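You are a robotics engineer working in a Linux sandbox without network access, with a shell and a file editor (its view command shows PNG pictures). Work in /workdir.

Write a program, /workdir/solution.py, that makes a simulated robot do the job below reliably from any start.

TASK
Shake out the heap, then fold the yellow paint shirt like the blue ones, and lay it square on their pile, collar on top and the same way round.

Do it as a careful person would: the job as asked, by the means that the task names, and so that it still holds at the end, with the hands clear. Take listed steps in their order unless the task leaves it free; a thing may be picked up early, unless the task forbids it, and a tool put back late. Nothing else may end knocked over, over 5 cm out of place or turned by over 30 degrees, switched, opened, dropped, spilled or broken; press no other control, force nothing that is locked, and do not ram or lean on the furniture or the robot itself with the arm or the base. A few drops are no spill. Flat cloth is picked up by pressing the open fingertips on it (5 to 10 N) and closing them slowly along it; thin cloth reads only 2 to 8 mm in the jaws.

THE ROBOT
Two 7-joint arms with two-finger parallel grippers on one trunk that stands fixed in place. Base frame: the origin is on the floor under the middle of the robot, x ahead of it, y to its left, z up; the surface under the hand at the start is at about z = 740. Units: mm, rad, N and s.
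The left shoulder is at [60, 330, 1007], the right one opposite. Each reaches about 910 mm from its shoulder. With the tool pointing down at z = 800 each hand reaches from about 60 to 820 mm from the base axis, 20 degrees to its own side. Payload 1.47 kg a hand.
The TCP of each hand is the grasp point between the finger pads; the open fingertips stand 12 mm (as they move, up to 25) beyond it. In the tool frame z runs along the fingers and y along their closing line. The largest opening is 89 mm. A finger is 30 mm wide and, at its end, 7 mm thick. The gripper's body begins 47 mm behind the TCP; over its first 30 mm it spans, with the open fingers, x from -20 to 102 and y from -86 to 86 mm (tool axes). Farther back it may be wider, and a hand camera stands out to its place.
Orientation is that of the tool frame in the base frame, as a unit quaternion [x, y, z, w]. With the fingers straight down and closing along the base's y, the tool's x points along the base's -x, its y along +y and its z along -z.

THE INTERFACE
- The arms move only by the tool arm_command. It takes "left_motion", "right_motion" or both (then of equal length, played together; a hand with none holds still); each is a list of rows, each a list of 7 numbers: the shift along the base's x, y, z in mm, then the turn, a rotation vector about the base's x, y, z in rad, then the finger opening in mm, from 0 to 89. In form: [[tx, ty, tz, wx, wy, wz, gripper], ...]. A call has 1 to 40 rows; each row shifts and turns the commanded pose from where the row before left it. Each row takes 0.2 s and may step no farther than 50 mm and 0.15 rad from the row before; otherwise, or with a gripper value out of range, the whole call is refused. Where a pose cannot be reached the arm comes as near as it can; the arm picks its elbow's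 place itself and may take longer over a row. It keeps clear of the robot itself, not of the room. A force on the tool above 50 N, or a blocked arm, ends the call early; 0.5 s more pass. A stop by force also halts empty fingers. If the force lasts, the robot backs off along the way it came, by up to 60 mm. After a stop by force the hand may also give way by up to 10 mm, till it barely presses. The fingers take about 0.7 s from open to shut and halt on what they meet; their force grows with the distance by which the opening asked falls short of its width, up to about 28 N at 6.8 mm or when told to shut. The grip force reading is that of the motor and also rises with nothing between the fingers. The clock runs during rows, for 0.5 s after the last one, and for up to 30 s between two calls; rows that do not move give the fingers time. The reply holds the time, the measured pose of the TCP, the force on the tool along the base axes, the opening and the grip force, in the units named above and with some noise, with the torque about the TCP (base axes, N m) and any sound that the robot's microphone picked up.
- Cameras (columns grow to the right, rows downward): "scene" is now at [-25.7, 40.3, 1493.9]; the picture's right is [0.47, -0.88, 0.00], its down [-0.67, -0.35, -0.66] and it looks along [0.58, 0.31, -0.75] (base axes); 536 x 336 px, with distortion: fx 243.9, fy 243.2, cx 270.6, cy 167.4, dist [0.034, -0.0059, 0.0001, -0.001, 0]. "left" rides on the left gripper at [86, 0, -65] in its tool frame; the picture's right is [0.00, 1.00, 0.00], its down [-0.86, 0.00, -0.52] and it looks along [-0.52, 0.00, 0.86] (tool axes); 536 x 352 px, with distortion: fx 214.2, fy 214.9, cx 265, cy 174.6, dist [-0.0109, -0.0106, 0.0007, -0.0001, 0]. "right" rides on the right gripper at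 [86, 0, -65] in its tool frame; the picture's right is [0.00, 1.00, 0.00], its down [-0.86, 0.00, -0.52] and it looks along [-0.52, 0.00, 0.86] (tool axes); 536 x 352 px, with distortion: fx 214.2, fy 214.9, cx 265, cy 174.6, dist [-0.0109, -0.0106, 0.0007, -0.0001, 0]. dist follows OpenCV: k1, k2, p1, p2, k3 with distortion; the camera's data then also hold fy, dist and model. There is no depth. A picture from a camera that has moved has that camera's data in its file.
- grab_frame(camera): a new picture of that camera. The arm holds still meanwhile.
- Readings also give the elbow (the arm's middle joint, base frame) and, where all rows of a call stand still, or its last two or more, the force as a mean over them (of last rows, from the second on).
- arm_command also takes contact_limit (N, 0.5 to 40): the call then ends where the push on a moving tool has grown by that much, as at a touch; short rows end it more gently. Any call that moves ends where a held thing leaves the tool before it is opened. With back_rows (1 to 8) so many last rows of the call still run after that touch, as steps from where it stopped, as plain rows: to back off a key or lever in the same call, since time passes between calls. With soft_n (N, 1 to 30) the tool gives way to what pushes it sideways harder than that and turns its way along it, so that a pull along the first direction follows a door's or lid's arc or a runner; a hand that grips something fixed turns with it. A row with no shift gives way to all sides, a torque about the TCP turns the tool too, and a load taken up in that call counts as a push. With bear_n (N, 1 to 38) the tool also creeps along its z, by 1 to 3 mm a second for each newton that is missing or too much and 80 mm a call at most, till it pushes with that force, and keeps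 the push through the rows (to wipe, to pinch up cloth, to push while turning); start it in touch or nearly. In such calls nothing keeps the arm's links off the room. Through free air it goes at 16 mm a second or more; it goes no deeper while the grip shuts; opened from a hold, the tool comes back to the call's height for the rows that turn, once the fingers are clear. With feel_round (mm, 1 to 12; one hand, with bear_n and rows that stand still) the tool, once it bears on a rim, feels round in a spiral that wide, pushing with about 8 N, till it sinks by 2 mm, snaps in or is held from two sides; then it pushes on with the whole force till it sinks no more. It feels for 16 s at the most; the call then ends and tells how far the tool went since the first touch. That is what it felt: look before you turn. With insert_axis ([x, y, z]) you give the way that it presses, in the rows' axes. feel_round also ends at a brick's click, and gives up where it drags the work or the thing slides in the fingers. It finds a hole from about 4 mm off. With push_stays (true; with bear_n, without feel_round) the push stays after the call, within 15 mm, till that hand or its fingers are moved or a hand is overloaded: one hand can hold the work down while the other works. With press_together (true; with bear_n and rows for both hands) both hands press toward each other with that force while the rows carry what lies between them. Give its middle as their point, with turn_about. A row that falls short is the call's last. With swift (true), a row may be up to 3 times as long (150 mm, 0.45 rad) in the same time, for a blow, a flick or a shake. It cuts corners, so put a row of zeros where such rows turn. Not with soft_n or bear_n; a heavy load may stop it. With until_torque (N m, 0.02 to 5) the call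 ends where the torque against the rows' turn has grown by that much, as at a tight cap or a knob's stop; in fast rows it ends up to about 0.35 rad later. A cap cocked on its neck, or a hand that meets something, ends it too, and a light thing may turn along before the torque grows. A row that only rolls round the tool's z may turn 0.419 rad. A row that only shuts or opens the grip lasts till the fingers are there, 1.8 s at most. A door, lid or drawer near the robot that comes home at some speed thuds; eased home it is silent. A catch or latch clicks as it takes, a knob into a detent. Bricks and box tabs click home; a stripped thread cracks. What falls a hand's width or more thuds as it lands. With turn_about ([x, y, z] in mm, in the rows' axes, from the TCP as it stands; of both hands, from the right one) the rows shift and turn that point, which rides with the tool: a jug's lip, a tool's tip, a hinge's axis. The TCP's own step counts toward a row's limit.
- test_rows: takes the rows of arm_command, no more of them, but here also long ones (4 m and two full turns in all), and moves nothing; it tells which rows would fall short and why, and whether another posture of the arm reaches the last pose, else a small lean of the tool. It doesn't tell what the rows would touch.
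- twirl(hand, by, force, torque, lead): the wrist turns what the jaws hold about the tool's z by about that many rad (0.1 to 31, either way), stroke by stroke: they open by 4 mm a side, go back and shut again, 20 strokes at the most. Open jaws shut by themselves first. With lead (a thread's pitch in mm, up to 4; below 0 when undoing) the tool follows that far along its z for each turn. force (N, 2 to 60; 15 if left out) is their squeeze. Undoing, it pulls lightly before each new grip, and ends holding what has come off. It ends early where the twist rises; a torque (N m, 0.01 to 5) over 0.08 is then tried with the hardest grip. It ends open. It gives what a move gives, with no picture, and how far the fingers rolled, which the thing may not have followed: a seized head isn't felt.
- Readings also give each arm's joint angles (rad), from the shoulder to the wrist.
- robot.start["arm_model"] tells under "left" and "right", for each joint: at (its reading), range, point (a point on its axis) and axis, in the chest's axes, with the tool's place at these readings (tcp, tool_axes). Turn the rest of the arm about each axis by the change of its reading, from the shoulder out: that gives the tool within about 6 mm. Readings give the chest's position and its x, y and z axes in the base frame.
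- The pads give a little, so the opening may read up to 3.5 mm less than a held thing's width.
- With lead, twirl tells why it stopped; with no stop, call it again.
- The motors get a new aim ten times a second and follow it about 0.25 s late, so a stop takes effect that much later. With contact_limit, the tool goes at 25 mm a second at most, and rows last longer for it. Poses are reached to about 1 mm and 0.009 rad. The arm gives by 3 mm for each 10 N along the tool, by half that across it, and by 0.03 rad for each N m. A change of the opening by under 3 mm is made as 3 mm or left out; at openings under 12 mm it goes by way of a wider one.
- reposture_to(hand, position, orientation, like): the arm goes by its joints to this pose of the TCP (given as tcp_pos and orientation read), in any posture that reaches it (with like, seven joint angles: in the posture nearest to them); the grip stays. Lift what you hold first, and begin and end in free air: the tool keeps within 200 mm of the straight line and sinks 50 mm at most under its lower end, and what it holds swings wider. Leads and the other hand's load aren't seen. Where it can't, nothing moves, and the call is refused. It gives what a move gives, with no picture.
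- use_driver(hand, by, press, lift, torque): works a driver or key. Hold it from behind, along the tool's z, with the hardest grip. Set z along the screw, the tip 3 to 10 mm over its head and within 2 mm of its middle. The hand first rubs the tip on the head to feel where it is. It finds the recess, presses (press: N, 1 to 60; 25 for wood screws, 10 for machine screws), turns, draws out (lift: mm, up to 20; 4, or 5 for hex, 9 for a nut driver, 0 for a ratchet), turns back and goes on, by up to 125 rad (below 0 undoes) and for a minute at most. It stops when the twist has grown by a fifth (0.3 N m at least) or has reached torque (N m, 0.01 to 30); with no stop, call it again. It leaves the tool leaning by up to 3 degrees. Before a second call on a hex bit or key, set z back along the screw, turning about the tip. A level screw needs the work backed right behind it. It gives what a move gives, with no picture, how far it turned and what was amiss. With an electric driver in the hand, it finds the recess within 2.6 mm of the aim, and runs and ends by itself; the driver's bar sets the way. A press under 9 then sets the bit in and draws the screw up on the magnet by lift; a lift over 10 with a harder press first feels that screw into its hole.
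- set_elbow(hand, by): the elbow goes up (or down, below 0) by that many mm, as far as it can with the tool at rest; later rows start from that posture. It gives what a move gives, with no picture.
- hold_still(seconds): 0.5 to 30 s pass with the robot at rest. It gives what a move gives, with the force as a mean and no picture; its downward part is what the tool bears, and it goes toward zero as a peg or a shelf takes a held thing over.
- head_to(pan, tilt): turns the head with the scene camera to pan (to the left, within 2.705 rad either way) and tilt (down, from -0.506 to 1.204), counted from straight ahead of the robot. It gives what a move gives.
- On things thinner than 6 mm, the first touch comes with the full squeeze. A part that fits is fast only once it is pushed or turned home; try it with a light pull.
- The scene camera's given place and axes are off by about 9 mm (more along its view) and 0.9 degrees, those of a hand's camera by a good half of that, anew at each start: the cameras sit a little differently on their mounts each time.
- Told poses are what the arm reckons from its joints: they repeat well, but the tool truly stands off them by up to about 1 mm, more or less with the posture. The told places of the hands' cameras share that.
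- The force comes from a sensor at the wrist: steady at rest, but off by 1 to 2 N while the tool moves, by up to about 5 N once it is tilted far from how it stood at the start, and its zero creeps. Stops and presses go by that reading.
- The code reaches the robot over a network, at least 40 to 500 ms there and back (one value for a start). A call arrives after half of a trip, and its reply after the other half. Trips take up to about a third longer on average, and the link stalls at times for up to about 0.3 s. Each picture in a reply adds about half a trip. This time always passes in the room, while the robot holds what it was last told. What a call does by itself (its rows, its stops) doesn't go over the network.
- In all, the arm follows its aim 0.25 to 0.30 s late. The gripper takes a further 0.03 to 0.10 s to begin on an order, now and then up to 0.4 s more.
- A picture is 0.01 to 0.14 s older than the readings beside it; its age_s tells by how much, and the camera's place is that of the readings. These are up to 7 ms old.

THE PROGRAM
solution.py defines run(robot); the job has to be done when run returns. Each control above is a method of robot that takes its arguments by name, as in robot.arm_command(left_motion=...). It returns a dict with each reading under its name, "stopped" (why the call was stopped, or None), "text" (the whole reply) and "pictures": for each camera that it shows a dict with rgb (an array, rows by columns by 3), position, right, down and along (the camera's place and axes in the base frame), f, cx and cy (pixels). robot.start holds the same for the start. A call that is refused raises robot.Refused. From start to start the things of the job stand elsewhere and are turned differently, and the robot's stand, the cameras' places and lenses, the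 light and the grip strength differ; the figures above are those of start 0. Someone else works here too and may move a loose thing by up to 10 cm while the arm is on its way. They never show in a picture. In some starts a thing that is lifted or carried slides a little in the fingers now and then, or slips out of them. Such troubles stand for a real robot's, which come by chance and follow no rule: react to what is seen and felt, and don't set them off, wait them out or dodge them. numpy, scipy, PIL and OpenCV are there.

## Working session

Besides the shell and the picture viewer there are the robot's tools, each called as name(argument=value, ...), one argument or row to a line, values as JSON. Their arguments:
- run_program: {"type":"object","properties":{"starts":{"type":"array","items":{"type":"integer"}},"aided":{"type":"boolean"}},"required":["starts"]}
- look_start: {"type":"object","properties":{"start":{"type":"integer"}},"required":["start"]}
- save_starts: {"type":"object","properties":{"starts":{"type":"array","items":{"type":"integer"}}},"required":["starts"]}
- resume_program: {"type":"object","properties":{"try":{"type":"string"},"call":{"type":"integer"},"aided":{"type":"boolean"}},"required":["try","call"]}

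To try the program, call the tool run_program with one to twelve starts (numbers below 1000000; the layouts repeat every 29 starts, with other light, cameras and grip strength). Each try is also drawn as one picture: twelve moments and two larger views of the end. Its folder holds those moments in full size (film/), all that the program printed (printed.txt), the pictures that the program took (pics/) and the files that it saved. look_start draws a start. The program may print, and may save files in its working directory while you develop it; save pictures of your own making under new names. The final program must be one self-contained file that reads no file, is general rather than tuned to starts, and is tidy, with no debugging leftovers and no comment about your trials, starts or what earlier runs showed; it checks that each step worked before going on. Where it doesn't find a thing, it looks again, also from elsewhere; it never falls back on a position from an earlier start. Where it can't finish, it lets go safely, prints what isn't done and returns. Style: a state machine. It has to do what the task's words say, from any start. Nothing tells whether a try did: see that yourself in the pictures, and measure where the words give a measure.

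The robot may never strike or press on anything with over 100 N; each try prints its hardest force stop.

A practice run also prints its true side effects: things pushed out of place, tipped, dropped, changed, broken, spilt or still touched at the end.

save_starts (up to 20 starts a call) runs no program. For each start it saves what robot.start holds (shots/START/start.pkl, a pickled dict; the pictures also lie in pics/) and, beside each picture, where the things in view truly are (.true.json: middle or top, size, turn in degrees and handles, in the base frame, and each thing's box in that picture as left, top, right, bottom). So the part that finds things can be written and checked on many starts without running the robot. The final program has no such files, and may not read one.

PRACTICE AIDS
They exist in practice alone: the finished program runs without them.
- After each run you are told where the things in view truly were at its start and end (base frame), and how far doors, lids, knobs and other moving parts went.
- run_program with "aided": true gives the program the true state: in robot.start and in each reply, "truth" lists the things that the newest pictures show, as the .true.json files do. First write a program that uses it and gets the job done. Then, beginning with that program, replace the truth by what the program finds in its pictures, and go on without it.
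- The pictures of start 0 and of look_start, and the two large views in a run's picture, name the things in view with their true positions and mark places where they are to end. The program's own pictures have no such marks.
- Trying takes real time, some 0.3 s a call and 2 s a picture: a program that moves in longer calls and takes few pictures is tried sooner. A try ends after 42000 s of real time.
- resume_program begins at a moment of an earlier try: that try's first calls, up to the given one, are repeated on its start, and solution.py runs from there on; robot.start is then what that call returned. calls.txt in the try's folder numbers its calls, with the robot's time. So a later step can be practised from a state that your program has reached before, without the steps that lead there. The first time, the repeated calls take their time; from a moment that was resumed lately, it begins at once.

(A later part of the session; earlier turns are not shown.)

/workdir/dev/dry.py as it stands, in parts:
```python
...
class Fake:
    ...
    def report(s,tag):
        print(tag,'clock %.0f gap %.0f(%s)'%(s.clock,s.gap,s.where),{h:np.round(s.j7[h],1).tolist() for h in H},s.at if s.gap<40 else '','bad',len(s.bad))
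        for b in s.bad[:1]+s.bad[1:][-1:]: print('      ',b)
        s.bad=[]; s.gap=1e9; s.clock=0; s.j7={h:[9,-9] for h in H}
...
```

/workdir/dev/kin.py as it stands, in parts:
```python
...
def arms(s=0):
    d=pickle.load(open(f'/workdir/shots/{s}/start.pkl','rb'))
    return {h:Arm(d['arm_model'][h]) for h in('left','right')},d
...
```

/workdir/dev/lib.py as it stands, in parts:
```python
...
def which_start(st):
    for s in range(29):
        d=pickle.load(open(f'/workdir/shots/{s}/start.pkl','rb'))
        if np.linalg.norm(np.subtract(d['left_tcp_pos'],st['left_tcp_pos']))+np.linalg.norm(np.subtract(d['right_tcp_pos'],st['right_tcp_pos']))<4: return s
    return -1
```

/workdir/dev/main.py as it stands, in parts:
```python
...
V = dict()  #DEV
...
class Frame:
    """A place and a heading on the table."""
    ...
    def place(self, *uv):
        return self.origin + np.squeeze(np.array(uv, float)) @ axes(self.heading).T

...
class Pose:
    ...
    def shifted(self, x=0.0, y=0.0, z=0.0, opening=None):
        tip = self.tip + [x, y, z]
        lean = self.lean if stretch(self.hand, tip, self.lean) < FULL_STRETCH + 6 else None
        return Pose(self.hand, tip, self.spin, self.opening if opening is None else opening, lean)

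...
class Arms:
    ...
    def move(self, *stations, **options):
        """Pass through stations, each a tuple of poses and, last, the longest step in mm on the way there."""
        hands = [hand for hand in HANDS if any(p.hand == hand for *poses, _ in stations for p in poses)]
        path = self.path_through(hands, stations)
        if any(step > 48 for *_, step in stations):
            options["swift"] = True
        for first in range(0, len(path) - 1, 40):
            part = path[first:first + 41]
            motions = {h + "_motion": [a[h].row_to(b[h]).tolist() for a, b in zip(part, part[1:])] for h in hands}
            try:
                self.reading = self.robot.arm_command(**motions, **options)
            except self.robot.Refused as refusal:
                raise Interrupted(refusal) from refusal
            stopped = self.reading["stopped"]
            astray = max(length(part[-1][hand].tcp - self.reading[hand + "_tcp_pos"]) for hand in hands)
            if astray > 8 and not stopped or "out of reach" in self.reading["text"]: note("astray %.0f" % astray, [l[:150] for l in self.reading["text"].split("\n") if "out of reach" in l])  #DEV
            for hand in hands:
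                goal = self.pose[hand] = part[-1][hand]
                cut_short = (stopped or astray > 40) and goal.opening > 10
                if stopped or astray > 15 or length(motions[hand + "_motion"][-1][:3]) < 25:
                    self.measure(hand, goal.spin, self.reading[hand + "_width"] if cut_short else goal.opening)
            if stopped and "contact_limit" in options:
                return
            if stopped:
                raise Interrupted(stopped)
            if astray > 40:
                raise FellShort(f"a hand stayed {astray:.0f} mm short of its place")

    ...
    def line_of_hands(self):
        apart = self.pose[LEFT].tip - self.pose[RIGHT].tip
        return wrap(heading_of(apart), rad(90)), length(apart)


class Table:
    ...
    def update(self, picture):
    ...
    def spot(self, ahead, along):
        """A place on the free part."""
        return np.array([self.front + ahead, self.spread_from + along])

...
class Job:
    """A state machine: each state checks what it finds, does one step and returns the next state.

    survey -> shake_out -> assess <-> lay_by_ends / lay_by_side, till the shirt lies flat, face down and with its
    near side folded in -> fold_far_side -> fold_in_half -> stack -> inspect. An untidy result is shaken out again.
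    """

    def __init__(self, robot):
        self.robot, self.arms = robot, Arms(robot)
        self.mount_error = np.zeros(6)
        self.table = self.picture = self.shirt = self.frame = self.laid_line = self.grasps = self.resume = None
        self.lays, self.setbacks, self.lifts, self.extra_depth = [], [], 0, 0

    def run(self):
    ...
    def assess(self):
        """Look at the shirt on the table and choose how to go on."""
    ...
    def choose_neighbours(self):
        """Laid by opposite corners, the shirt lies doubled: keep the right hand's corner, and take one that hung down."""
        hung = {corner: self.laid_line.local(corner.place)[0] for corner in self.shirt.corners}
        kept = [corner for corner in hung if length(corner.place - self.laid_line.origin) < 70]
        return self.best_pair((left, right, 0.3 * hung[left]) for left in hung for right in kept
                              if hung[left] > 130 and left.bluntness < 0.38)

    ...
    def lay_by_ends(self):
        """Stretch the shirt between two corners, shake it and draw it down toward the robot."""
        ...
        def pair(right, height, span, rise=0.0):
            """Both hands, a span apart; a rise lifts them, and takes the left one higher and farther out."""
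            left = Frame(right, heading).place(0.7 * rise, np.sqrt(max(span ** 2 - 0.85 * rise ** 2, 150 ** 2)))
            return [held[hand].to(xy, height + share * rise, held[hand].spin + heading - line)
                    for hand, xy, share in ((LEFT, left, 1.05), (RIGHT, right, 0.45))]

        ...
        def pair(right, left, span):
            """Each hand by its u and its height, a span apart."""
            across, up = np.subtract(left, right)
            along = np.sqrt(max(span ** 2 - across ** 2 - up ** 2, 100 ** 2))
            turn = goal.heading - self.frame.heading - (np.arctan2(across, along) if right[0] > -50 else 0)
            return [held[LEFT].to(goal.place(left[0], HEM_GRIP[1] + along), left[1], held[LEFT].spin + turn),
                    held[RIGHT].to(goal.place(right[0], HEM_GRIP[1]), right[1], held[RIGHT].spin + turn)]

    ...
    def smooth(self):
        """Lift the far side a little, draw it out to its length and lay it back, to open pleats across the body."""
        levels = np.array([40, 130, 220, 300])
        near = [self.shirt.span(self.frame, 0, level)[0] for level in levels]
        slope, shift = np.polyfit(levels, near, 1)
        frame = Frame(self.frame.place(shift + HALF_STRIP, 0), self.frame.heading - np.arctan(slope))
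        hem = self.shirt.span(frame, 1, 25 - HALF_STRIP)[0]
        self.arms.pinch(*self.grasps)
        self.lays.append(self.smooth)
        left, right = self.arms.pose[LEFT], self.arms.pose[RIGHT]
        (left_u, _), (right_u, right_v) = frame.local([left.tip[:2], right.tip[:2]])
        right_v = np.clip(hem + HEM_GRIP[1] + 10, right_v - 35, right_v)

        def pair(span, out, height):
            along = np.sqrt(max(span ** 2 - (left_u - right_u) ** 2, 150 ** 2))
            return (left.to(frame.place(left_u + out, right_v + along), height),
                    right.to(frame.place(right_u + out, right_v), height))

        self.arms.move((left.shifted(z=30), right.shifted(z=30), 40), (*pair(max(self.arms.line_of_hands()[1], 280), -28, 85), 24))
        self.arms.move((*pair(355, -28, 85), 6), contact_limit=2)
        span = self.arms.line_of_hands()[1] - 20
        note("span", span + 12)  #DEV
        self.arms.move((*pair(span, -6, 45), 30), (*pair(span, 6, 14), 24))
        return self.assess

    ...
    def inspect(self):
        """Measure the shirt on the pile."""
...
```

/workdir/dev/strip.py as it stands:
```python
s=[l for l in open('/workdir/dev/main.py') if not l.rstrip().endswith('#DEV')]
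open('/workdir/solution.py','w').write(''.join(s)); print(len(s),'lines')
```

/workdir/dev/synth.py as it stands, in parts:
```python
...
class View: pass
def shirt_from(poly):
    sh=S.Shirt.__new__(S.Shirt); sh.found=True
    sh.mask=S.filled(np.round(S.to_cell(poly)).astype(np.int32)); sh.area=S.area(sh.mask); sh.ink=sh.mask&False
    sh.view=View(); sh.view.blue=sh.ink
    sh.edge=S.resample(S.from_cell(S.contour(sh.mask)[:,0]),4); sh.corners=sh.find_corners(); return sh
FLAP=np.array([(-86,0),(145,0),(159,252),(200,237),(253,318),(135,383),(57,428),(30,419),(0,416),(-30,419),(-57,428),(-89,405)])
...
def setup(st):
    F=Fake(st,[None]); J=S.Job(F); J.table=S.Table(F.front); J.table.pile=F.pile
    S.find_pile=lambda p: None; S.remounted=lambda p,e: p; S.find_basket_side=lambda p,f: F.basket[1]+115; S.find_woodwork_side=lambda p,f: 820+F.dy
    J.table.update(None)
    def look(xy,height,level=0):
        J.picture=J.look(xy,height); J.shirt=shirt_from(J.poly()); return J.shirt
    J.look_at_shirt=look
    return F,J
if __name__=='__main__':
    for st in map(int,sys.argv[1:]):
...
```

```bash
cd /workdir/dev; python strip.py; cat > dry3.py <<'E'
"""Dry run of the new spreading motions over layouts, on drawn silhouettes."""
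from synth import *
def limit(F):
    plain=F.arm_command
    def cmd(left_motion=None,right_motion=None,**kw):
        if kw.get('contact_limit')==2:
            for l,r in zip(left_motion,right_motion):
                R=plain([l],[r],**kw); F.clock-=.8
                if np.linalg.norm(np.subtract(R['left_tcp_pos'],R['right_tcp_pos']))>F.span: R['stopped']='touch'; break
            return R
        return plain(left_motion,right_motion,**kw)
    F.arm_command=cmd
if __name__=='__main__':
  for st in map(int,sys.argv[1:]):
    F,J=setup(st); limit(F); T=J.table
    g=S.Frame([max(T.front+135,385),T.fold_from-10],np.radians(89)); J.poly=lambda: g.place(FLAP*[1,.9]); J.look([400,400],400); J.shirt=shirt_from(J.poly()); J.lifts=1
    F.bad=[];F.gap=1e9; J.lays=[J.lay_by_side]; F.span=335
    n=J.assess(); name=n.__name__; n(); J.look([400,400],400); F.report(f'{st} {name}')
    for S.SAG in (0,55):
        J.lays=[J.smooth]; n=J.assess(); name=n.__name__; n(); J.look([400,400],400); F.report(f'{st} {name} {S.SAG}')
    end=T.spot(np.clip(350-T.front,40,60),0); J.laid_line=S.Frame(end,np.radians(74))
    for apex,F.span in (((230,170),290),((270,200),345),((200,330),430)):
        J.shirt=shirt_from(J.laid_line.place([(-10,-25),apex,(150,400),(-10,530)])); J.lays=[J.lay_by_ends]; J.grasps=J.choose_neighbours()
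        if not J.grasps: print(st,'no apex',apex); continue
        J.lay_by_ends(); J.look([400,400],400); F.report(f'{st} apex {F.span}'); J.laid_line=S.Frame(end,np.radians(74))
E
(python dry3.py 0 4 9 14 > a.txt 2>&1 &  python dry3.py 12 24 26 17 > b.txt 2>&1; wait); cut -c1-190 a.txt b.txt
```

```text
1211 lines
0 smooth clock 19 gap 124(move:4/9:L24R22) {'left': [-0.3, 2.2], 'right': [-2.1, -0.4]}  bad 0
0 lay_by_side 0 clock 22 gap 124(move:4/9:L24R22) {'left': [-0.3, 1.3], 'right': [-0.7, -0.2]}  bad 0
0 lay_by_side 55 clock 22 gap 116(move:14/21:L24R22) {'left': [-0.3, 1.3], 'right': [-0.7, -0.2]}  bad 0
0 apex 290 clock 16 gap 114(move:2/10:L32R28) {'left': [-0.5, 0.4], 'right': [-1.1, 0.4]}  bad 0
0 apex 345 clock 17 gap 142(move:7/9:L31R28) {'left': [-0.4, 0.4], 'right': [-1.2, 0.4]}  bad 0
0 apex 430 clock 16 gap 117(move:0/6:L30R28) {'left': [-0.5, -0.1], 'right': [-0.6, 0.3]}  bad 0
4 smooth clock 19 gap 124(move:4/6:L24R22) {'left': [-0.3, 2.2], 'right': [-2.2, -0.4]}  bad 0
4 lay_by_side 0 clock 21 gap 124(move:4/9:L24R22) {'left': [-0.3, 1.4], 'right': [-0.7, -0.2]}  bad 0
4 lay_by_side 55 clock 21 gap 115(move:14/21:L24R22) {'left': [-0.3, 1.4], 'right': [-0.7, -0.2]}  bad 0
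4 apex 290 clock 16 gap 108(move:2/10:L32R28) {'left': [-0.5, 0.4], 'right': [-1.1, 0.5]}  bad 0
4 apex 345 clock 17 gap 136(move:2/10:L31R28) {'left': [-0.4, 0.4], 'right': [-1.1, 0.5]}  bad 0
4 apex 430 clock 16 gap 129(move:0/6:L30R28) {'left': [-0.5, -0.1], 'right': [-0.7, 0.3]}  bad 0
9 smooth clock 19 gap 140(move:3/4:L24R22) {'left': [-0.3, 2.2], 'right': [-2.0, -0.5]}  bad 0
9 lay_by_side 0 clock 21 gap 135(move:6/7:L24R22) {'left': [-0.3, 1.4], 'right': [-0.8, -0.1]}  bad 0
9 lay_by_side 55 clock 21 gap 124(move:8/20:L24R22) {'left': [-0.3, 1.4], 'right': [-0.8, 0.0]}  bad 0
9 apex 290 clock 16 gap 128(move:8/9:L31R28) {'left': [-0.5, 0.5], 'right': [-1.2, 0.2]}  bad 0
9 apex 345 clock 17 gap 143(move:8/9:L31R28) {'left': [-0.4, 0.5], 'right': [-1.3, 0.2]}  bad 0
9 apex 430 clock 16 gap 145(move:0/6:L31R28) {'left': [-0.4, -0.1], 'right': [-0.7, 0.1]}  bad 0
14 smooth clock 19 gap 145(move:4/6:L25R22) {'left': [-0.4, 2.2], 'right': [-2.1, -0.4]}  bad 0
14 lay_by_side 0 clock 21 gap 130(move:2/11:L31R28) {'left': [-0.5, 1.2], 'right': [-0.8, -0.1]}  bad 0
14 lay_by_side 55 clock 21 gap 127(move:8/20:L24R22) {'left': [-0.5, 1.2], 'right': [-0.8, -0.0]}  bad 0
14 apex 290 clock 17 gap 100(move:8/9:L31R28) {'left': [-0.7, 0.2], 'right': [-1.0, 0.5]}  bad 0
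14 apex 345 clock 17 gap 119(move:4/7:L31R22) {'left': [-0.6, 0.3], 'right': [-1.0, 0.5]}  bad 0
14 apex 430 clock 16 gap 74(move:0/6:L30R28) {'left': [-0.7, -0.3], 'right': [-0.4, 0.3]}  bad 0
12 smooth clock 19 gap 136(move:4/9:L25R22) {'left': [-0.3, 2.4], 'right': [-2.1, -0.4]}  bad 9
       move right BASKET row0/2
       move right BASKET row6/9
12 lay_by_side 0 clock 22 gap 134(move:2/11:L32R28) {'left': [-0.3, 1.3], 'right': [-0.8, -0.2]}  bad 8
       move right BASKET row0/2
       move right BASKET row5/9
12 lay_by_side 55 clock 22 gap 122(move:14/21:L24R22) {'left': [-0.4, 1.3], 'right': [-0.8, -0.1]}  bad 8
       move right BASKET row0/2
       move right BASKET row5/9
12 apex 290 clock 16 gap 97(move:2/10:L32R28) {'left': [-0.6, 0.3], 'right': [-1.0, 0.6]}  bad 0
12 apex 345 clock 17 gap 124(move:2/10:L31R28) {'left': [-0.5, 0.4], 'right': [-1.1, 0.5]}  bad 0
12 apex 430 clock 16 gap 106(move:0/6:L30R28) {'left': [-0.6, -0.2], 'right': [-0.6, 0.3]}  bad 0
24 smooth clock 19 gap 122(move:4/9:L24R22) {'left': [-0.2, 2.3], 'right': [-2.2, -0.4]}  bad 0
24 lay_by_side 0 clock 22 gap 122(move:0/6:L24R22) {'left': [-0.2, 1.4], 'right': [-0.7, -0.2]}  bad 0
24 lay_by_side 55 clock 22 gap 115(move:14/21:L24R22) {'left': [-0.2, 1.4], 'right': [-0.7, -0.2]}  bad 0
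24 apex 290 clock 16 gap 119(move:2/10:L32R28) {'left': [-0.4, 0.5], 'right': [-1.2, 0.4]}  bad 0
24 apex 345 clock 17 gap 148(move:2/10:L31R28) {'left': [-0.4, 0.5], 'right': [-1.2, 0.4]}  bad 0
24 apex 430 clock 16 gap 147(move:0/6:L31R28) {'left': [-0.5, -0.0], 'right': [-0.8, 0.3]}  bad 0
26 smooth clock 19 gap 145(move:5/6:L25R22) {'left': [-0.4, 2.3], 'right': [-2.1, -0.4]}  bad 0
26 lay_by_side 0 clock 21 gap 128(move:2/11:L31R28) {'left': [-0.5, 1.2], 'right': [-0.8, -0.1]}  bad 0
26 lay_by_side 55 clock 21 gap 126(move:8/20:L24R22) {'left': [-0.5, 1.2], 'right': [-0.8, -0.0]}  bad 0
26 apex 290 clock 17 gap 108(move:2/11:L31R28) {'left': [-0.7, 0.2], 'right': [-1.0, 0.6]}  bad 0
26 apex 345 clock 17 gap 124(move:5/7:L31R22) {'left': [-0.6, 0.3], 'right': [-1.0, 0.6]}  bad 0
26 apex 430 clock 16 gap 79(move:0/6:L30R28) {'left': [-0.7, -0.3], 'right': [-0.4, 0.4]}  bad 0
17 smooth clock 19 gap 140(move:5/6:L25R22) {'left': [-0.4, 2.2], 'right': [-2.0, -0.4]}  bad 0
17 lay_by_side 0 clock 21 gap 130(move:2/11:L32R28) {'left': [-0.5, 1.3], 'right': [-0.8, -0.2]}  bad 0
17 lay_by_side 55 clock 21 gap 125(move:13/20:L24R22) {'left': [-0.5, 1.3], 'right': [-0.8, -0.1]}  bad 0
17 apex 290 clock 17 gap 104(move:2/11:L31R28) {'left': [-0.7, 0.2], 'right': [-1.0, 0.6]}  bad 0
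17 apex 345 clock 17 gap 126(move:5/7:L31R22) {'left': [-0.6, 0.3], 'right': [-1.0, 0.6]}  bad 0
17 apex 430 clock 16 gap 82(move:0/6:L30R28) {'left': [-0.7, -0.3], 'right': [-0.4, 0.4]}  bad 0
```

```bash
cd /workdir/dev; python - <<'E'
s=open('main.py').read()
s=s.replace("""    survey -> shake_out -> assess <-> lay_by_ends / lay_by_side, till the shirt lies flat, face down and with its
    near side folded in -> fold_far_side -> fold_in_half -> stack -> inspect. An untidy result is shaken out again.
""","""    survey -> shake_out -> assess <-> lay_by_ends / lay_by_side / smooth, till the shirt lies flat, face down and with
    its near side folded in -> fold_far_side -> fold_in_half -> stack -> inspect. An untidy result is shaken out again.
""")
s=s.replace("""        self.arms.move((left.shifted(z=30), right.shifted(z=30), 40), (*pair(max(self.arms.line_of_hands()[1], 280), -28, 85), 24))
""","""        span = max(self.arms.line_of_hands()[1], 280)
        self.arms.move((left.shifted(z=30), right.shifted(z=30), 40), (*pair(span, -28, 85), 24))
""")
open('main.py','w').write(s)
E
cat > variants.py <<'E'
def choose(s,V,robot):
    V.update(again=1,flips=4,sags=[[0,30,55],[30,55,0],[55,0,30]][s%3],limit=470)
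E
python strip.py; awk 'length>125' ../solution.py | wc -l; python dry3.py 3 | cut -c1-150; cp main.py ../solution.py; cp main.py exp10.py
```

```text
1212 lines
0
3 smooth clock 19 gap 139(move:3/4:L24R22) {'left': [-0.3, 2.3], 'right': [-2.0, -0.4]}  bad 0
3 lay_by_side 0 clock 21 gap 138(move:5/7:L24R22) {'left': [-0.3, 1.3], 'right': [-0.9, -0.2]}  bad 0
3 lay_by_side 55 clock 21 gap 122(move:7/20:L24R22) {'left': [-0.3, 1.3], 'right': [-0.9, -0.2]}  bad 0
3 apex 290 clock 16 gap 113(move:8/9:L31R28) {'left': [-0.6, 0.3], 'right': [-1.1, 0.4]}  bad 0
3 apex 345 clock 17 gap 130(move:8/9:L31R28) {'left': [-0.5, 0.4], 'right': [-1.2, 0.3]}  bad 0
3 apex 430 clock 16 gap 108(move:0/6:L30R28) {'left': [-0.5, -0.2], 'right': [-0.6, 0.2]}  bad 0
```

run_program(
  starts=[145,159,149,156,173,164,146,152,162,168,171,172],
  aided=true,
)

```text
start 145: the program ran to its end; ended at 495 s after 179 calls; force stops 0; side effects: none; picture: runs/017_start145/film.png
truly, at the start (base frame, mm): yellow paint shirt middle [528.0, 429.0, 772.0], its own corners (two of the hem, then the upper outer ends) [[449.0, 425.0, 741.0], [521.0, 433.0, 741.0], [577.0, 331.0, 741.0], [473.0, 506.0, 741.0]], the middle of its top edge [612.0, 407.0, 745.0], 20% lying open; folded paint shirt middle [397.0, 31.0, 771.0], turned -97.0 degrees; folded paint shirt middle [407.0, 28.0, 750.0], turned -99.0 degrees
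truly, at the end (base frame, mm): yellow paint shirt middle [387.0, 33.0, 797.0], its own corners (two of the hem, then the upper outer ends) [[469.0, 86.0, 784.0], [443.0, -15.0, 791.0], [471.0, 49.0, 793.0], [406.0, -5.0, 797.0]], the middle of its top edge [510.0, 23.0, 781.0], 29% lying open; folded paint shirt middle [395.0, 32.0, 771.0], turned -96.0 degrees; folded paint shirt middle [405.0, 29.0, 750.0], turned -99.0 degrees
On the pile: 170 x 224 mm, edges within 13 mm, 8 mm sticking out.
On the pile: 183 x 233 mm, edges within 10 mm, 4 mm sticking out.
Not done: the yellow shirt does not lie neatly folded and square on the pile.
survey shake_out shake lay_by_ends lay_by_side lay_by_side smooth lay_by_side lay_by_side fold_far_side fold_in_half stack hanging laid inspect start_over shake_out pick_up shake lay_by_ends lay_by_ends lay_by_side lay_by_side lay_by_side lay_by_side fold_far_side fold_in_half stack hanging laid inspect start_over give_up

start 159: the program ran to its end; ended at 486 s after 171 calls; force stops 0; side effects: none; picture: runs/017_start159/film.png
truly, at the start (base frame, mm): yellow paint shirt middle [522.0, 411.0, 772.0], its own corners (two of the hem, then the upper outer ends) [[601.0, 415.0, 741.0], [529.0, 407.0, 741.0], [473.0, 509.0, 741.0], [577.0, 334.0, 741.0]], the middle of its top edge [438.0, 433.0, 745.0], 20% lying open; folded paint shirt middle [425.0, 120.0, 771.0], turned -92.0 degrees; folded paint shirt middle [435.0, 121.0, 750.0], turned -95.0 degrees; shirt basket middle [741.0, 11.0, 782.0], turned -180.0 degrees
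truly, at the end (base frame, mm): yellow paint shirt middle [387.0, 500.0, 749.0], its own corners (two of the hem, then the upper outer ends) [[513.0, 317.0, 742.0], [349.0, 288.0, 746.0], [425.0, 583.0, 754.0], [573.0, 593.0, 741.0]], the middle of its top edge [326.0, 527.0, 742.0], 52% lying open; folded paint shirt middle [425.0, 120.0, 771.0], turned -92.0 degrees; folded paint shirt middle [435.0, 121.0, 750.0], turned -95.0 degrees
lay_by_side broke off: a hand stayed 352 mm short of its place
lay_by_side broke off: the cloth is not in the left hand
Not done: the yellow shirt does not lie neatly folded and square on the pile.
survey shake_out shake lay_by_ends lay_by_ends lay_by_side back_off recover lay_by_ends lay_by_side smooth lay_by_side lay_by_side recover shake_out shake lay_by_ends lay_by_ends lay_by_ends lay_by_ends shake_out shake lay_by_ends lay_by_ends lay_by_side lay_by_side give_up

start 149: the program ran to its end; ended at 476 s after 184 calls; force stops 0; side effects: none; picture: runs/017_start149/film.png
truly, at the start (base frame, mm): yellow paint shirt middle [472.0, 411.0, 772.0], its own corners (two of the hem, then the upper outer ends) [[551.0, 415.0, 741.0], [479.0, 407.0, 741.0], [423.0, 509.0, 741.0], [527.0, 334.0, 741.0]], the middle of its top edge [388.0, 433.0, 745.0], 20% lying open; folded paint shirt middle [370.0, 17.0, 771.0], turned -92.0 degrees; folded paint shirt middle [380.0, 17.0, 750.0], turned -95.0 degrees
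truly, at the end (base frame, mm): yellow paint shirt middle [401.0, 388.0, 749.0], its own corners (two of the hem, then the upper outer ends) [[486.0, 241.0, 743.0], [309.0, 215.0, 748.0], [407.0, 546.0, 759.0], [554.0, 428.0, 741.0]], the middle of its top edge [413.0, 564.0, 744.0], 57% lying open; folded paint shirt middle [369.0, 17.0, 771.0], turned -92.0 degrees; folded paint shirt middle [380.0, 17.0, 750.0], turned -95.0 degrees
On the pile: 201 x 226 mm, edges within 10 mm, 5 mm sticking out.
Not done: the yellow shirt does not lie neatly folded and square on the pile.
survey shake_out shake lay_by_ends lay_by_side lay_by_side lay_by_side lay_by_side smooth lay_by_side lay_by_side smooth lay_by_side lay_by_side fold_far_side fold_in_half stack hanging laid inspect start_over shake_out pick_up shake lay_by_ends lay_by_ends lay_by_ends lay_by_side give_up

start 156: the program ran to its end; ended at 482 s after 186 calls; force stops 0; side effects: none; picture: runs/017_start156/film.png
truly, at the start (base frame, mm): yellow paint shirt middle [578.0, 379.0, 772.0], its own corners (two of the hem, then the upper outer ends) [[499.0, 375.0, 741.0], [571.0, 383.0, 741.0], [627.0, 281.0, 741.0], [523.0, 456.0, 741.0]], the middle of its top edge [662.0, 357.0, 745.0], 20% lying open; folded paint shirt middle [449.0, 5.0, 771.0], turned -84.0 degrees; folded paint shirt middle [461.0, 14.0, 750.0], turned -87.0 degrees; thin pin middle [386.0, 785.0, 774.0], turned 90.0 degrees; thick pin middle [425.0, 786.0, 774.0], turned 90.0 degrees; thick pin middle [464.0, 785.0, 774.0], turned 90.0 degrees; shirt basket middle [792.0, -40.0, 782.0], turned -178.0 degrees
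truly, at the end (base frame, mm): yellow paint shirt middle [447.0, -1.0, 796.0], its own corners (two of the hem, then the upper outer ends) [[515.0, 70.0, 791.0], [519.0, -27.0, 783.0], [486.0, 28.0, 801.0], [509.0, 32.0, 798.0]], the middle of its top edge [565.0, -25.0, 783.0], 31% lying open; folded paint shirt middle [449.0, 5.0, 771.0], turned -84.0 degrees; folded paint shirt middle [461.0, 14.0, 750.0], turned -87.0 degrees
On the pile: 171 x 244 mm, edges within 12 mm, 6 mm sticking out.
On the pile: 206 x 237 mm, edges within 17 mm, 6 mm sticking out.
Not done: the yellow shirt does not lie neatly folded and square on the pile.
survey shake_out shake lay_by_ends lay_by_side lay_by_side lay_by_side lay_by_side fold_far_side fold_in_half stack hanging laid inspect start_over shake_out pick_up shake shake_out shake lay_by_ends lay_by_ends lay_by_side smooth lay_by_side lay_by_side lay_by_side fold_far_side fold_in_half stack hanging laid inspect start_over give_up

start 173: the program ran to its end; ended at 488 s after 199 calls; force stops 0; side effects: none; picture: runs/017_start173/film.png
truly, at the start (base frame, mm): yellow paint shirt middle [522.0, 311.0, 772.0], its own corners (two of the hem, then the upper outer ends) [[601.0, 315.0, 741.0], [529.0, 307.0, 741.0], [473.0, 409.0, 741.0], [577.0, 234.0, 741.0]], the middle of its top edge [438.0, 333.0, 745.0], 20% lying open; thick pin middle [414.0, 735.0, 774.0], turned 90.0 degrees; folded paint shirt middle [385.0, -84.0, 771.0], turned -89.0 degrees; thick pin middle [375.0, 736.0, 774.0], turned 90.0 degrees; thin pin middle [336.0, 735.0, 774.0], turned 90.0 degrees; folded paint shirt middle [395.0, -81.0, 750.0], turned -92.0 degrees; thin pin middle [455.0, 776.0, 774.0],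 turned 90.0 degrees; thin pin middle [415.0, 776.0, 774.0], turned 90.0 degrees; pin block middle [395.0, 755.0, 753.0], turned -90.0 degrees; guide peg middle [374.0, 775.0, 765.0], turned 90.0 degrees; thick pin middle [335.0, 776.0, 774.0], turned 90.0 degrees; clamp knob middle [535.0, 755.0, 749.0], turned 90.0 degrees
truly, at the end (base frame, mm): yellow paint shirt middle [406.0, 424.0, 750.0], its own corners (two of the hem, then the upper outer ends) [[505.0, 206.0, 742.0], [348.0, 215.0, 744.0], [408.0, 541.0, 748.0], [611.0, 486.0, 741.0]], the middle of its top edge [385.0, 577.0, 742.0], 62% lying open; folded paint shirt middle [382.0, -84.0, 771.0], turned -89.0 degrees; folded paint shirt middle [392.0, -81.0, 750.0], turned -92.0 degrees
On the pile: 178 x 224 mm, edges within 7 mm, 2 mm sticking out.
Not done: the yellow shirt does not lie neatly folded and square on the pile.
survey shake_out shake lay_by_ends lay_by_side smooth lay_by_side lay_by_side lay_by_side smooth lay_by_side smooth lay_by_side fold_far_side fold_in_half stack hanging laid inspect start_over shake_out pick_up shake lay_by_ends lay_by_ends lay_by_ends lay_by_side smooth lay_by_side lay_by_side give_up

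start 164: the program ran to its end; ended at 470 s after 181 calls; force stops 0; side effects: none; picture: runs/017_start164/film.png
truly, at the start (base frame, mm): yellow paint shirt middle [578.0, 379.0, 772.0], its own corners (two of the hem, then the upper outer ends) [[499.0, 375.0, 741.0], [571.0, 383.0, 741.0], [627.0, 281.0, 741.0], [523.0, 456.0, 741.0]], the middle of its top edge [662.0, 357.0, 745.0], 20% lying open; folded paint shirt middle [466.0, -38.0, 771.0], turned -97.0 degrees; folded paint shirt middle [476.0, -42.0, 750.0], turned -99.0 degrees; thin pin middle [386.0, 785.0, 774.0], turned 90.0 degrees; thick pin middle [425.0, 786.0, 774.0], turned 90.0 degrees; thick pin middle [464.0, 785.0, 774.0], turned 90.0 degrees; thick pin middle [385.0, 826.0, 774.0], turned 90.0 degrees; thin pin middle [465.0, 826.0, 774.0], turned 90.0 degrees; pin block middle [445.0, 805.0, 753.0], turned -90.0 degrees; guide peg middle [424.0, 825.0, 765.0], turned 90.0 degrees; thin pin middle [505.0, 826.0, 774.0], turned 90.0 degrees; shirt basket middle [793.0, -39.0, 782.0], turned 180.0 degrees
truly, at the end (base frame, mm): yellow paint shirt middle [464.0, 398.0, 749.0], its own corners (two of the hem, then the upper outer ends) [[399.0, 196.0, 751.0], [522.0, 230.0, 742.0], [635.0, 429.0, 741.0], [458.0, 554.0, 758.0]], the middle of its top edge [462.0, 562.0, 742.0], 60% lying open; folded paint shirt middle [466.0, -38.0, 771.0], turned -97.0 degrees; folded paint shirt middle [476.0, -42.0, 750.0], turned -99.0 degrees
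Not done: the yellow shirt does not lie neatly folded and square on the pile.
survey shake_out shake lay_by_ends lay_by_side shake_out shake lay_by_ends lay_by_ends lay_by_ends lay_by_ends shake_out shake lay_by_ends lay_by_side lay_by_side smooth lay_by_side lay_by_side smooth lay_by_side lay_by_side smooth lay_by_side give_up

start 146: the program ran to its end; ended at 474 s after 184 calls; force stops 0; side effects: none; picture: runs/017_start146/film.png
truly, at the start (base frame, mm): yellow paint shirt middle [472.0, 361.0, 772.0], its own corners (two of the hem, then the upper outer ends) [[551.0, 366.0, 741.0], [479.0, 357.0, 741.0], [422.0, 459.0, 741.0], [527.0, 284.0, 741.0]], the middle of its top edge [388.0, 383.0, 745.0], 20% lying open; folded paint shirt middle [361.0, 66.0, 771.0], turned -78.0 degrees; folded paint shirt middle [371.0, 78.0, 750.0], turned -80.0 degrees; shirt basket middle [690.0, -41.0, 782.0], turned 178.0 degrees; thick pin middle [364.0, 785.0, 774.0], turned 90.0 degrees; thick pin middle [325.0, 786.0, 774.0], turned 90.0 degrees; thin pin middle [286.0, 785.0, 774.0], turned 90.0 degrees; thin pin middle [405.0, 826.0, 774.0], turned 90.0 degrees; thin pin middle [365.0, 826.0, 774.0], turned 90.0 degrees
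truly, at the end (base frame, mm): yellow paint shirt middle [403.0, 452.0, 748.0], its own corners (two of the hem, then the upper outer ends) [[332.0, 245.0, 742.0], [471.0, 270.0, 742.0], [572.0, 486.0, 741.0], [420.0, 588.0, 747.0]], the middle of its top edge [396.0, 628.0, 742.0], 63% lying open; folded paint shirt middle [360.0, 66.0, 771.0], turned -78.0 degrees; folded paint shirt middle [370.0, 78.0, 750.0], turned -80.0 degrees; shirt basket middle [690.0, -41.0, 782.0], turned 178.0 degrees
On the pile: 199 x 222 mm, edges within 21 mm, 10 mm sticking out.
Not done: the yellow shirt does not lie neatly folded and square on the pile.
survey shake_out shake lay_by_ends lay_by_side lay_by_side smooth lay_by_side lay_by_side fold_far_side fold_in_half stack hanging laid inspect start_over shake_out pick_up shake lay_by_ends lay_by_side smooth lay_by_side lay_by_side lay_by_side lay_by_side smooth lay_by_side give_up

start 152: the program ran to its end; ended at 473 s after 176 calls; force stops 0; side effects: none; picture: runs/017_start152/film.png
truly, at the start (base frame, mm): yellow paint shirt middle [478.0, 429.0, 772.0], its own corners (two of the hem, then the upper outer ends) [[399.0, 425.0, 741.0], [471.0, 433.0, 741.0], [527.0, 331.0, 741.0], [423.0, 506.0, 741.0]], the middle of its top edge [562.0, 407.0, 745.0], 20% lying open; folded paint shirt middle [361.0, 88.0, 771.0], turned -92.0 degrees; folded paint shirt middle [371.0, 89.0, 750.0], turned -95.0 degrees; shirt basket middle [695.0, 27.0, 782.0], turned 179.0 degrees; thick pin middle [364.0, 835.0, 774.0], turned 90.0 degrees; thick pin middle [325.0, 836.0, 774.0], turned 90.0 degrees; thin pin middle [286.0, 835.0, 774.0], turned 90.0 degrees; thin pin middle [405.0, 876.0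, 774.0], turned 90.0 degrees; thin pin middle [365.0, 876.0, 774.0], turned 90.0 degrees; pin block middle [345.0, 855.0, 753.0], turned -90.0 degrees; guide peg middle [324.0, 875.0, 765.0], turned 90.0 degrees; clamp knob middle [485.0, 855.0, 749.0], turned 90.0 degrees; thick pin middle [285.0, 876.0, 774.0], turned 90.0 degrees
truly, at the end (base frame, mm): yellow paint shirt middle [322.0, 467.0, 756.0], its own corners (two of the hem, then the upper outer ends) [[397.0, 724.0, 743.0], [469.0, 516.0, 751.0], [293.0, 285.0, 751.0], [394.0, 408.0, 744.0]], the middle of its top edge [255.0, 335.0, 742.0], 33% lying open; folded paint shirt middle [361.0, 88.0, 771.0], turned -92.0 degrees; folded paint shirt middle [371.0, 89.0, 750.0], turned -95.0 degrees
The folded shirt is untidy: 186 x 223 mm, 6 mm sticking out.
Not done: the yellow shirt does not lie neatly folded and square on the pile.
survey shake_out shake lay_by_ends lay_by_side lay_by_side lay_by_side lay_by_side lay_by_side lay_by_side smooth lay_by_side lay_by_side smooth fold_far_side fold_in_half stack start_over shake_out shake shake_out shake shake_out shake shake_out shake lay_by_ends lay_by_ends give_up

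start 162: the program ran to its end; ended at 494 s after 194 calls; force stops 0; side effects: none; picture: runs/017_start162/film.png
truly, at the start (base frame, mm): yellow paint shirt middle [478.0, 429.0, 772.0], its own corners (two of the hem, then the upper outer ends) [[399.0, 425.0, 741.0], [471.0, 433.0, 741.0], [527.0, 331.0, 741.0], [423.0, 506.0, 741.0]], the middle of its top edge [562.0, 407.0, 745.0], 20% lying open; folded paint shirt middle [360.0, 92.0, 771.0], turned -81.0 degrees; folded paint shirt middle [371.0, 103.0, 750.0], turned -84.0 degrees; shirt basket middle [686.0, 6.0, 782.0], turned -180.0 degrees; thick pin middle [364.0, 835.0, 774.0], turned 90.0 degrees
truly, at the end (base frame, mm): yellow paint shirt middle [374.0, 463.0, 747.0], its own corners (two of the hem, then the upper outer ends) [[626.0, 518.0, 748.0], [463.0, 258.0, 742.0], [185.0, 297.0, 742.0], [428.0, 697.0, 748.0]], the middle of its top edge [364.0, 447.0, 752.0], 67% lying open; folded paint shirt middle [360.0, 92.0, 771.0], turned -81.0 degrees; folded paint shirt middle [371.0, 103.0, 750.0], turned -84.0 degrees
assess broke off: a hand stayed 532 mm short of its place
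Not done: the yellow shirt does not lie neatly folded and square on the pile.
survey shake_out shake lay_by_ends lay_by_side lay_by_side smooth lay_by_side lay_by_side smooth lay_by_side lay_by_side smooth lay_by_side lay_by_side smooth shake_out shake lay_by_ends lay_by_ends lay_by_side shake_out shake lay_by_ends lay_by_ends back_off recover give_up

start 168: the program ran to its end; ended at 474 s after 180 calls; force stops 0; side effects: none; picture: runs/017_start168/film.png
truly, at the start (base frame, mm): yellow paint shirt middle [528.0, 429.0, 772.0], its own corners (two of the hem, then the upper outer ends) [[449.0, 425.0, 741.0], [521.0, 433.0, 741.0], [577.0, 331.0, 741.0], [473.0, 506.0, 741.0]], the middle of its top edge [612.0, 407.0, 745.0], 20% lying open; folded paint shirt middle [419.0, 89.0, 771.0], turned -76.0 degrees; folded paint shirt middle [429.0, 101.0, 750.0], turned -79.0 degrees; shirt basket middle [740.0, -5.0, 782.0], turned -180.0 degrees; thin pin middle [336.0, 835.0, 774.0], turned 90.0 degrees; thick pin middle [375.0, 836.0, 774.0], turned 90.0 degrees; thick pin middle [414.0, 835.0, 774.0], turned 90.0 degrees
truly, at the end (base frame, mm): yellow paint shirt middle [449.0, 537.0, 756.0], its own corners (two of the hem, then the upper outer ends) [[329.0, 416.0, 744.0], [302.0, 365.0, 744.0], [463.0, 514.0, 741.0], [513.0, 569.0, 774.0]], the middle of its top edge [565.0, 664.0, 742.0], 36% lying open; folded paint shirt middle [419.0, 89.0, 771.0], turned -76.0 degrees; folded paint shirt middle [429.0, 101.0, 750.0], turned -79.0 degrees
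Not done: the yellow shirt does not lie neatly folded and square on the pile.
survey shake_out shake lay_by_ends lay_by_ends lay_by_ends lay_by_ends shake_out shake lay_by_ends lay_by_side lay_by_side lay_by_side smooth lay_by_side lay_by_side smooth lay_by_side lay_by_side smooth lay_by_side smooth shake_out shake give_up

start 171: the program ran to its end; ended at 487 s after 175 calls; force stops 0; side effects: none; picture: runs/017_start171/film.png
truly, at the start (base frame, mm): yellow paint shirt middle [472.0, 411.0, 772.0], its own corners (two of the hem, then the upper outer ends) [[551.0, 416.0, 741.0], [479.0, 407.0, 741.0], [422.0, 509.0, 741.0], [527.0, 334.0, 741.0]], the middle of its top edge [388.0, 433.0, 745.0], 20% lying open; folded paint shirt middle [369.0, 85.0, 771.0], turned -72.0 degrees; folded paint shirt middle [378.0, 96.0, 750.0], turned -74.0 degrees; shirt basket middle [697.0, 10.0, 782.0], turned 179.0 degrees; thick pin middle [364.0, 835.0, 774.0], turned 90.0 degrees; thick pin middle [325.0, 836.0, 774.0], turned 90.0 degrees
truly, at the end (base frame, mm): yellow paint shirt middle [393.0, 506.0, 749.0], its own corners (two of the hem, then the upper outer ends) [[317.0, 288.0, 744.0], [482.0, 306.0, 749.0], [583.0, 575.0, 741.0], [398.0, 632.0, 753.0]], the middle of its top edge [354.0, 682.0, 742.0], 61% lying open; folded paint shirt middle [369.0, 85.0, 771.0], turned -72.0 degrees; folded paint shirt middle [378.0, 96.0, 750.0], turned -74.0 degrees
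Not done: the yellow shirt does not lie neatly folded and square on the pile.
survey shake_out shake lay_by_ends lay_by_side lay_by_side lay_by_side lay_by_side smooth lay_by_side lay_by_side smooth lay_by_side lay_by_side smooth shake_out shake lay_by_ends lay_by_ends lay_by_side smooth lay_by_side give_up

start 172: the program ran to its end; ended at 474 s after 167 calls; force stops 0; side effects: none; picture: runs/017_start172/film.png
truly, at the start (base frame, mm): yellow paint shirt middle [522.0, 411.0, 772.0], its own corners (two of the hem, then the upper outer ends) [[601.0, 415.0, 741.0], [529.0, 407.0, 741.0], [473.0, 509.0, 741.0], [577.0, 334.0, 741.0]], the middle of its top edge [438.0, 433.0, 745.0], 20% lying open; folded paint shirt middle [393.0, 72.0, 771.0], turned -90.0 degrees; folded paint shirt middle [403.0, 74.0, 750.0], turned -93.0 degrees; shirt basket middle [736.0, 31.0, 782.0], turned 180.0 degrees; thin pin middle [336.0, 835.0, 774.0], turned 90.0 degrees; thick pin middle [375.0, 836.0, 774.0], turned 90.0 degrees; thick pin middle [414.0, 835.0, 774.0], turned 90.0 degrees
truly, at the end (base frame, mm): yellow paint shirt middle [435.0, 291.0, 762.0], its own corners (two of the hem, then the upper outer ends) [[542.0, 293.0, 742.0], [504.0, 230.0, 741.0], [245.0, 305.0, 741.0], [490.0, 276.0, 759.0]], the middle of its top edge [352.0, 342.0, 748.0], 25% lying open; folded paint shirt middle [393.0, 72.0, 771.0], turned -90.0 degrees; folded paint shirt middle [403.0, 74.0, 750.0], turned -93.0 degrees
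lay_by_ends broke off: stopped in row 6 (left hand): the held thing left the tool; the commanded pose is now the 
Not done: the yellow shirt does not lie neatly folded and square on the pile.
survey shake_out shake lay_by_ends lay_by_side lay_by_side lay_by_side lay_by_side smooth lay_by_side lay_by_side smooth lay_by_side lay_by_side smooth shake_out shake lay_by_ends lay_by_ends lay_by_ends lay_by_ends recover give_up
```

```bash
cd /workdir; ls runs | tail -14; ls runs/017_start159 | head -20; cat dev/pl2.py
```

```text
016_start135
016_start144
017_start145
017_start146
017_start149
017_start152
017_start156
017_start159
017_start162
017_start164
017_start168
017_start171
017_start172
017_start173
calls.txt
detail.txt
film
film.png
pics
printed.txt
scene_014.png
scene_023.png
scene_042.png
scene_051.png
scene_069.png
scene_095.png
scene_104.png
scene_113.png
scene_122.png
scene_138.png
scene_147.png
scene_156.png
scene_166.png
solution.py
import sys,glob,re,pickle; import numpy as np
for d in sorted(sum([glob.glob(f'/workdir/runs/{r}_start*') for r in sys.argv[1:]],[])):
    L=open(d+'/detail.txt').read().split('\n'); o=[]; side=False; span=0
    for l in L:
        if l.startswith('##  lay_by_side'): side=True
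        m=re.match(r'##  span ([\d.]+)',l)
        if m: span=float(m.group(1))
        m=re.match(r'## <(\d+)> score (\S+) area (\d+) print (\d+)',l)
        if m:
            if side:
                t=pickle.load(open(d+f'/truth_{int(m.group(1)):02d}.pkl','rb')); c=np.array(t['own_corners'])[:,:2]
                h=int(np.argmax(c[:2,0])); s=3-h
                o.append('%s%.0f/%.0f'%('u' if int(m.group(4))>400 else 'D',span,np.linalg.norm(c[h]-c[s])))
            side=False
    if o: print(d.split('/')[-1][4:],' '.join(o))
```

```bash
cd /workdir/runs; grep -n -B14 -A22 "astray 352" 017_start159/detail.txt | cut -c1-230 | grep -v "own \["
```

```text
106-[29] pinch real 2305 clock 88.2 rows 2 
107-      l [292.5, 312.3, 771.1] F [-0.3, -0.6, 0.4] w 46.4 0.0 q [-0.16, -0.36, 0.34, 3.07, 0.29, 0.43, -0.55]
108-      r [562.5, 279.9, 775.4] F [0.0, -0.1, 0.0] w 44.5 0.0 q [0.89, 1.14, 0.12, 1.0, -0.87, 0.67, -1.84]
110-[30] pinch real 2375 clock 90.7 rows 9 
111-      l [303.0, 331.2, 768.5] F [-0.2, -1.3, 8.8] w 4.4 13.9 q [-0.23, -0.3, 0.31, 3.05, 0.24, 0.39, -0.6]
112-      r [569.2, 298.4, 770.6] F [0.5, -1.4, 6.2] w 4.8 5.5 q [0.91, 1.28, 0.14, 0.78, -0.83, 0.74, -1.91]
114-##  astray 12 []
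115-[31] hold_up real 2501 clock 93.5 rows 10 
116-      l [344.7, 477.8, 1044.3] F [-0.2, -0.1, 0.0] w 3.6 27.8 q [-0.27, -0.7, -0.16, 2.46, -0.12, 1.21, -1.36]
117-      r [541.1, 298.0, 981.0] F [-0.1, 0.0, 0.1] w 4.8 4.7 q [0.98, 1.13, 0.12, 0.43, -0.48, 1.23, -1.78]
119:##  astray 352 ['right hand out of reach, approached as far as the arm can: row 4 (row 4: the arm is stretched; short by 9.0 mm and 0.035 rad)']
120-##  interrupted a hand stayed 352 mm short of its place
121-##  back_off
122-[32] back_off real 2616 clock 95.9 rows 4 
123-      l [328.8, 491.0, 1074.0] F [0.3, -0.7, -0.3] w 3.6 27.8 q [-0.28, -0.73, -0.19, 2.38, -0.13, 1.31, -1.4]
124-      r [544.6, 281.2, 1011.0] F [-0.3, 0.4, -0.1] w 4.8 5.0 q [0.78, 0.82, 0.26, 0.92, -0.31, 0.94, -1.83]
126-##  recover
127-[33] clear real 2775 clock 99.9 rows 10 
128-      r [369.9, -168.9, 1034.4] F [0.2, -0.1, -0.1] w 45.6 0.2 q [0.31, -0.45, 0.14, 2.27, 0.06, 1.31, -0.45]
130-[34] shake real 2894 clock 103.2 rows 13 
131-      l [396.2, 319.6, 1354.1] F [0.0, -0.2, -0.5] w 3.6 28.4 q [-0.52, -0.73, 0.21, 1.77, 0.34, 1.41, -0.07]
133-[35] shake real 3008 clock 106.5 rows 13 
134-      l [585.7, 694.5, 787.6] F [0.0, -0.1, 1.8] w 3.6 27.8 q [-0.72, 0.79, 0.16, 1.43, -0.14, 0.93, -0.35]
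136-##  assess
137-[36] look real 3087 clock 110.0 rows 9 
138-      l [445.3, 512.9, 1262.0] F [0.0, -0.3, -0.1] w 88.3 0.1 q [-0.76, -0.24, 0.17, 1.52, 0.21, 1.6, -0.55]
139-      r [370.1, -168.8, 1034.5] F [0.2, 0.0, -0.1] w 45.6 0.1 q [0.31, -0.45, 0.14, 2.27, 0.06, 1.31, -0.45]
141-##  shares [0.11 0.43 0.62 0.  ] near [ 141.  156.  118. -140.   -0.]
```

```bash
cd /workdir/runs; grep -n -B14 -A22 "astray 532" 017_start162/detail.txt | cut -c1-230 | grep -v "own \["
```

```text
725-[188] hold_up real 16156 clock 480.9 rows 10 stopped in row 4 (right hand): the force on the tool changed
726-      l [616.1, 609.8, 1112.6] F [-0.8, -1.5, -0.5] w 4.5 28.3 q [-0.75, 0.44, 0.43, 1.12, -0.19, 1.45, 0.46]
727-      r [439.1, 206.1, 1112.3] F [-0.1, 1.8, 0.3] w 4.5 28.6 q [1.09, 0.47, -0.2, 1.08, 0.1, 1.33, -1.03]
729-##  span 437.779061653643
730-[190] lay_by_ends real 16365 clock 485.7 rows 15 
731-      l [418.0, 693.2, 782.5] F [-0.3, -0.9, 0.0] w 4.5 27.3 q [-0.36, 0.45, -0.44, 2.08, 0.3, 0.66, -0.17]
732-      r [242.9, 300.9, 780.8] F [0.1, 1.1, 0.2] w 4.5 28.1 q [1.36, 0.86, -0.11, 1.31, 0.1, 0.98, -0.7]
734-##  assess
735-[191] look real 16453 clock 488.4 rows 10 
736-      l [418.3, 693.2, 790.8] F [0.1, 0.1, -0.2] w 43.8 0.0 q [-0.35, 0.43, -0.45, 2.08, 0.29, 0.68, -0.16]
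737-      r [242.8, 300.6, 821.4] F [-0.4, 0.1, 0.1] w 43.8 0.0 q [1.06, 0.83, 0.35, 1.29, -0.29, 1.08, -0.5]
739:##  astray 532 ['left hand out of reach, approached as far as the arm can: row 3 (row 3: the arm would meet the other arm; short by 31.0 mm and 0.0 rad)']
740-##  interrupted a hand stayed 532 mm short of its place
741-##  back_off
742-[192] back_off real 16467 clock 490.5 rows 4 
743-      l [425.9, 711.3, 821.2] F [0.0, -0.3, -0.2] w 43.8 0.2 q [-0.36, 0.42, -0.47, 1.99, 0.26, 0.78, -0.15]
744-      r [242.9, 288.8, 851.0] F [-0.5, 0.2, 0.4] w 43.8 0.1 q [1.03, 0.75, 0.36, 1.34, -0.27, 1.11, -0.51]
746-##  recover
747-##  assess
748-[193] look real 16474 clock 493.5 rows 8 
749-      l [401.5, 496.4, 1262.4] F [-0.1, -0.1, -0.6] w 88.5 0.0 q [-0.09, -0.42, -0.3, 1.65, -0.0, 1.6, -0.39]
750-      r [370.2, -170.2, 1034.4] F [-0.3, 0.7, 0.2] w 46.5 0.1 q [0.45, -0.44, 0.02, 2.27, 0.01, 1.31, -0.41]
752-##  shares [1.   1.   0.42 0.  ] near [161. 158. 151. 247.  -0.]
753-## <21> score 0.53 area 96464 print 0 heading 154 
754-##  shares [1.   1.   0.42 0.  ] near [161. 158. 151. 247.  -0.]
755-##  give_up
```

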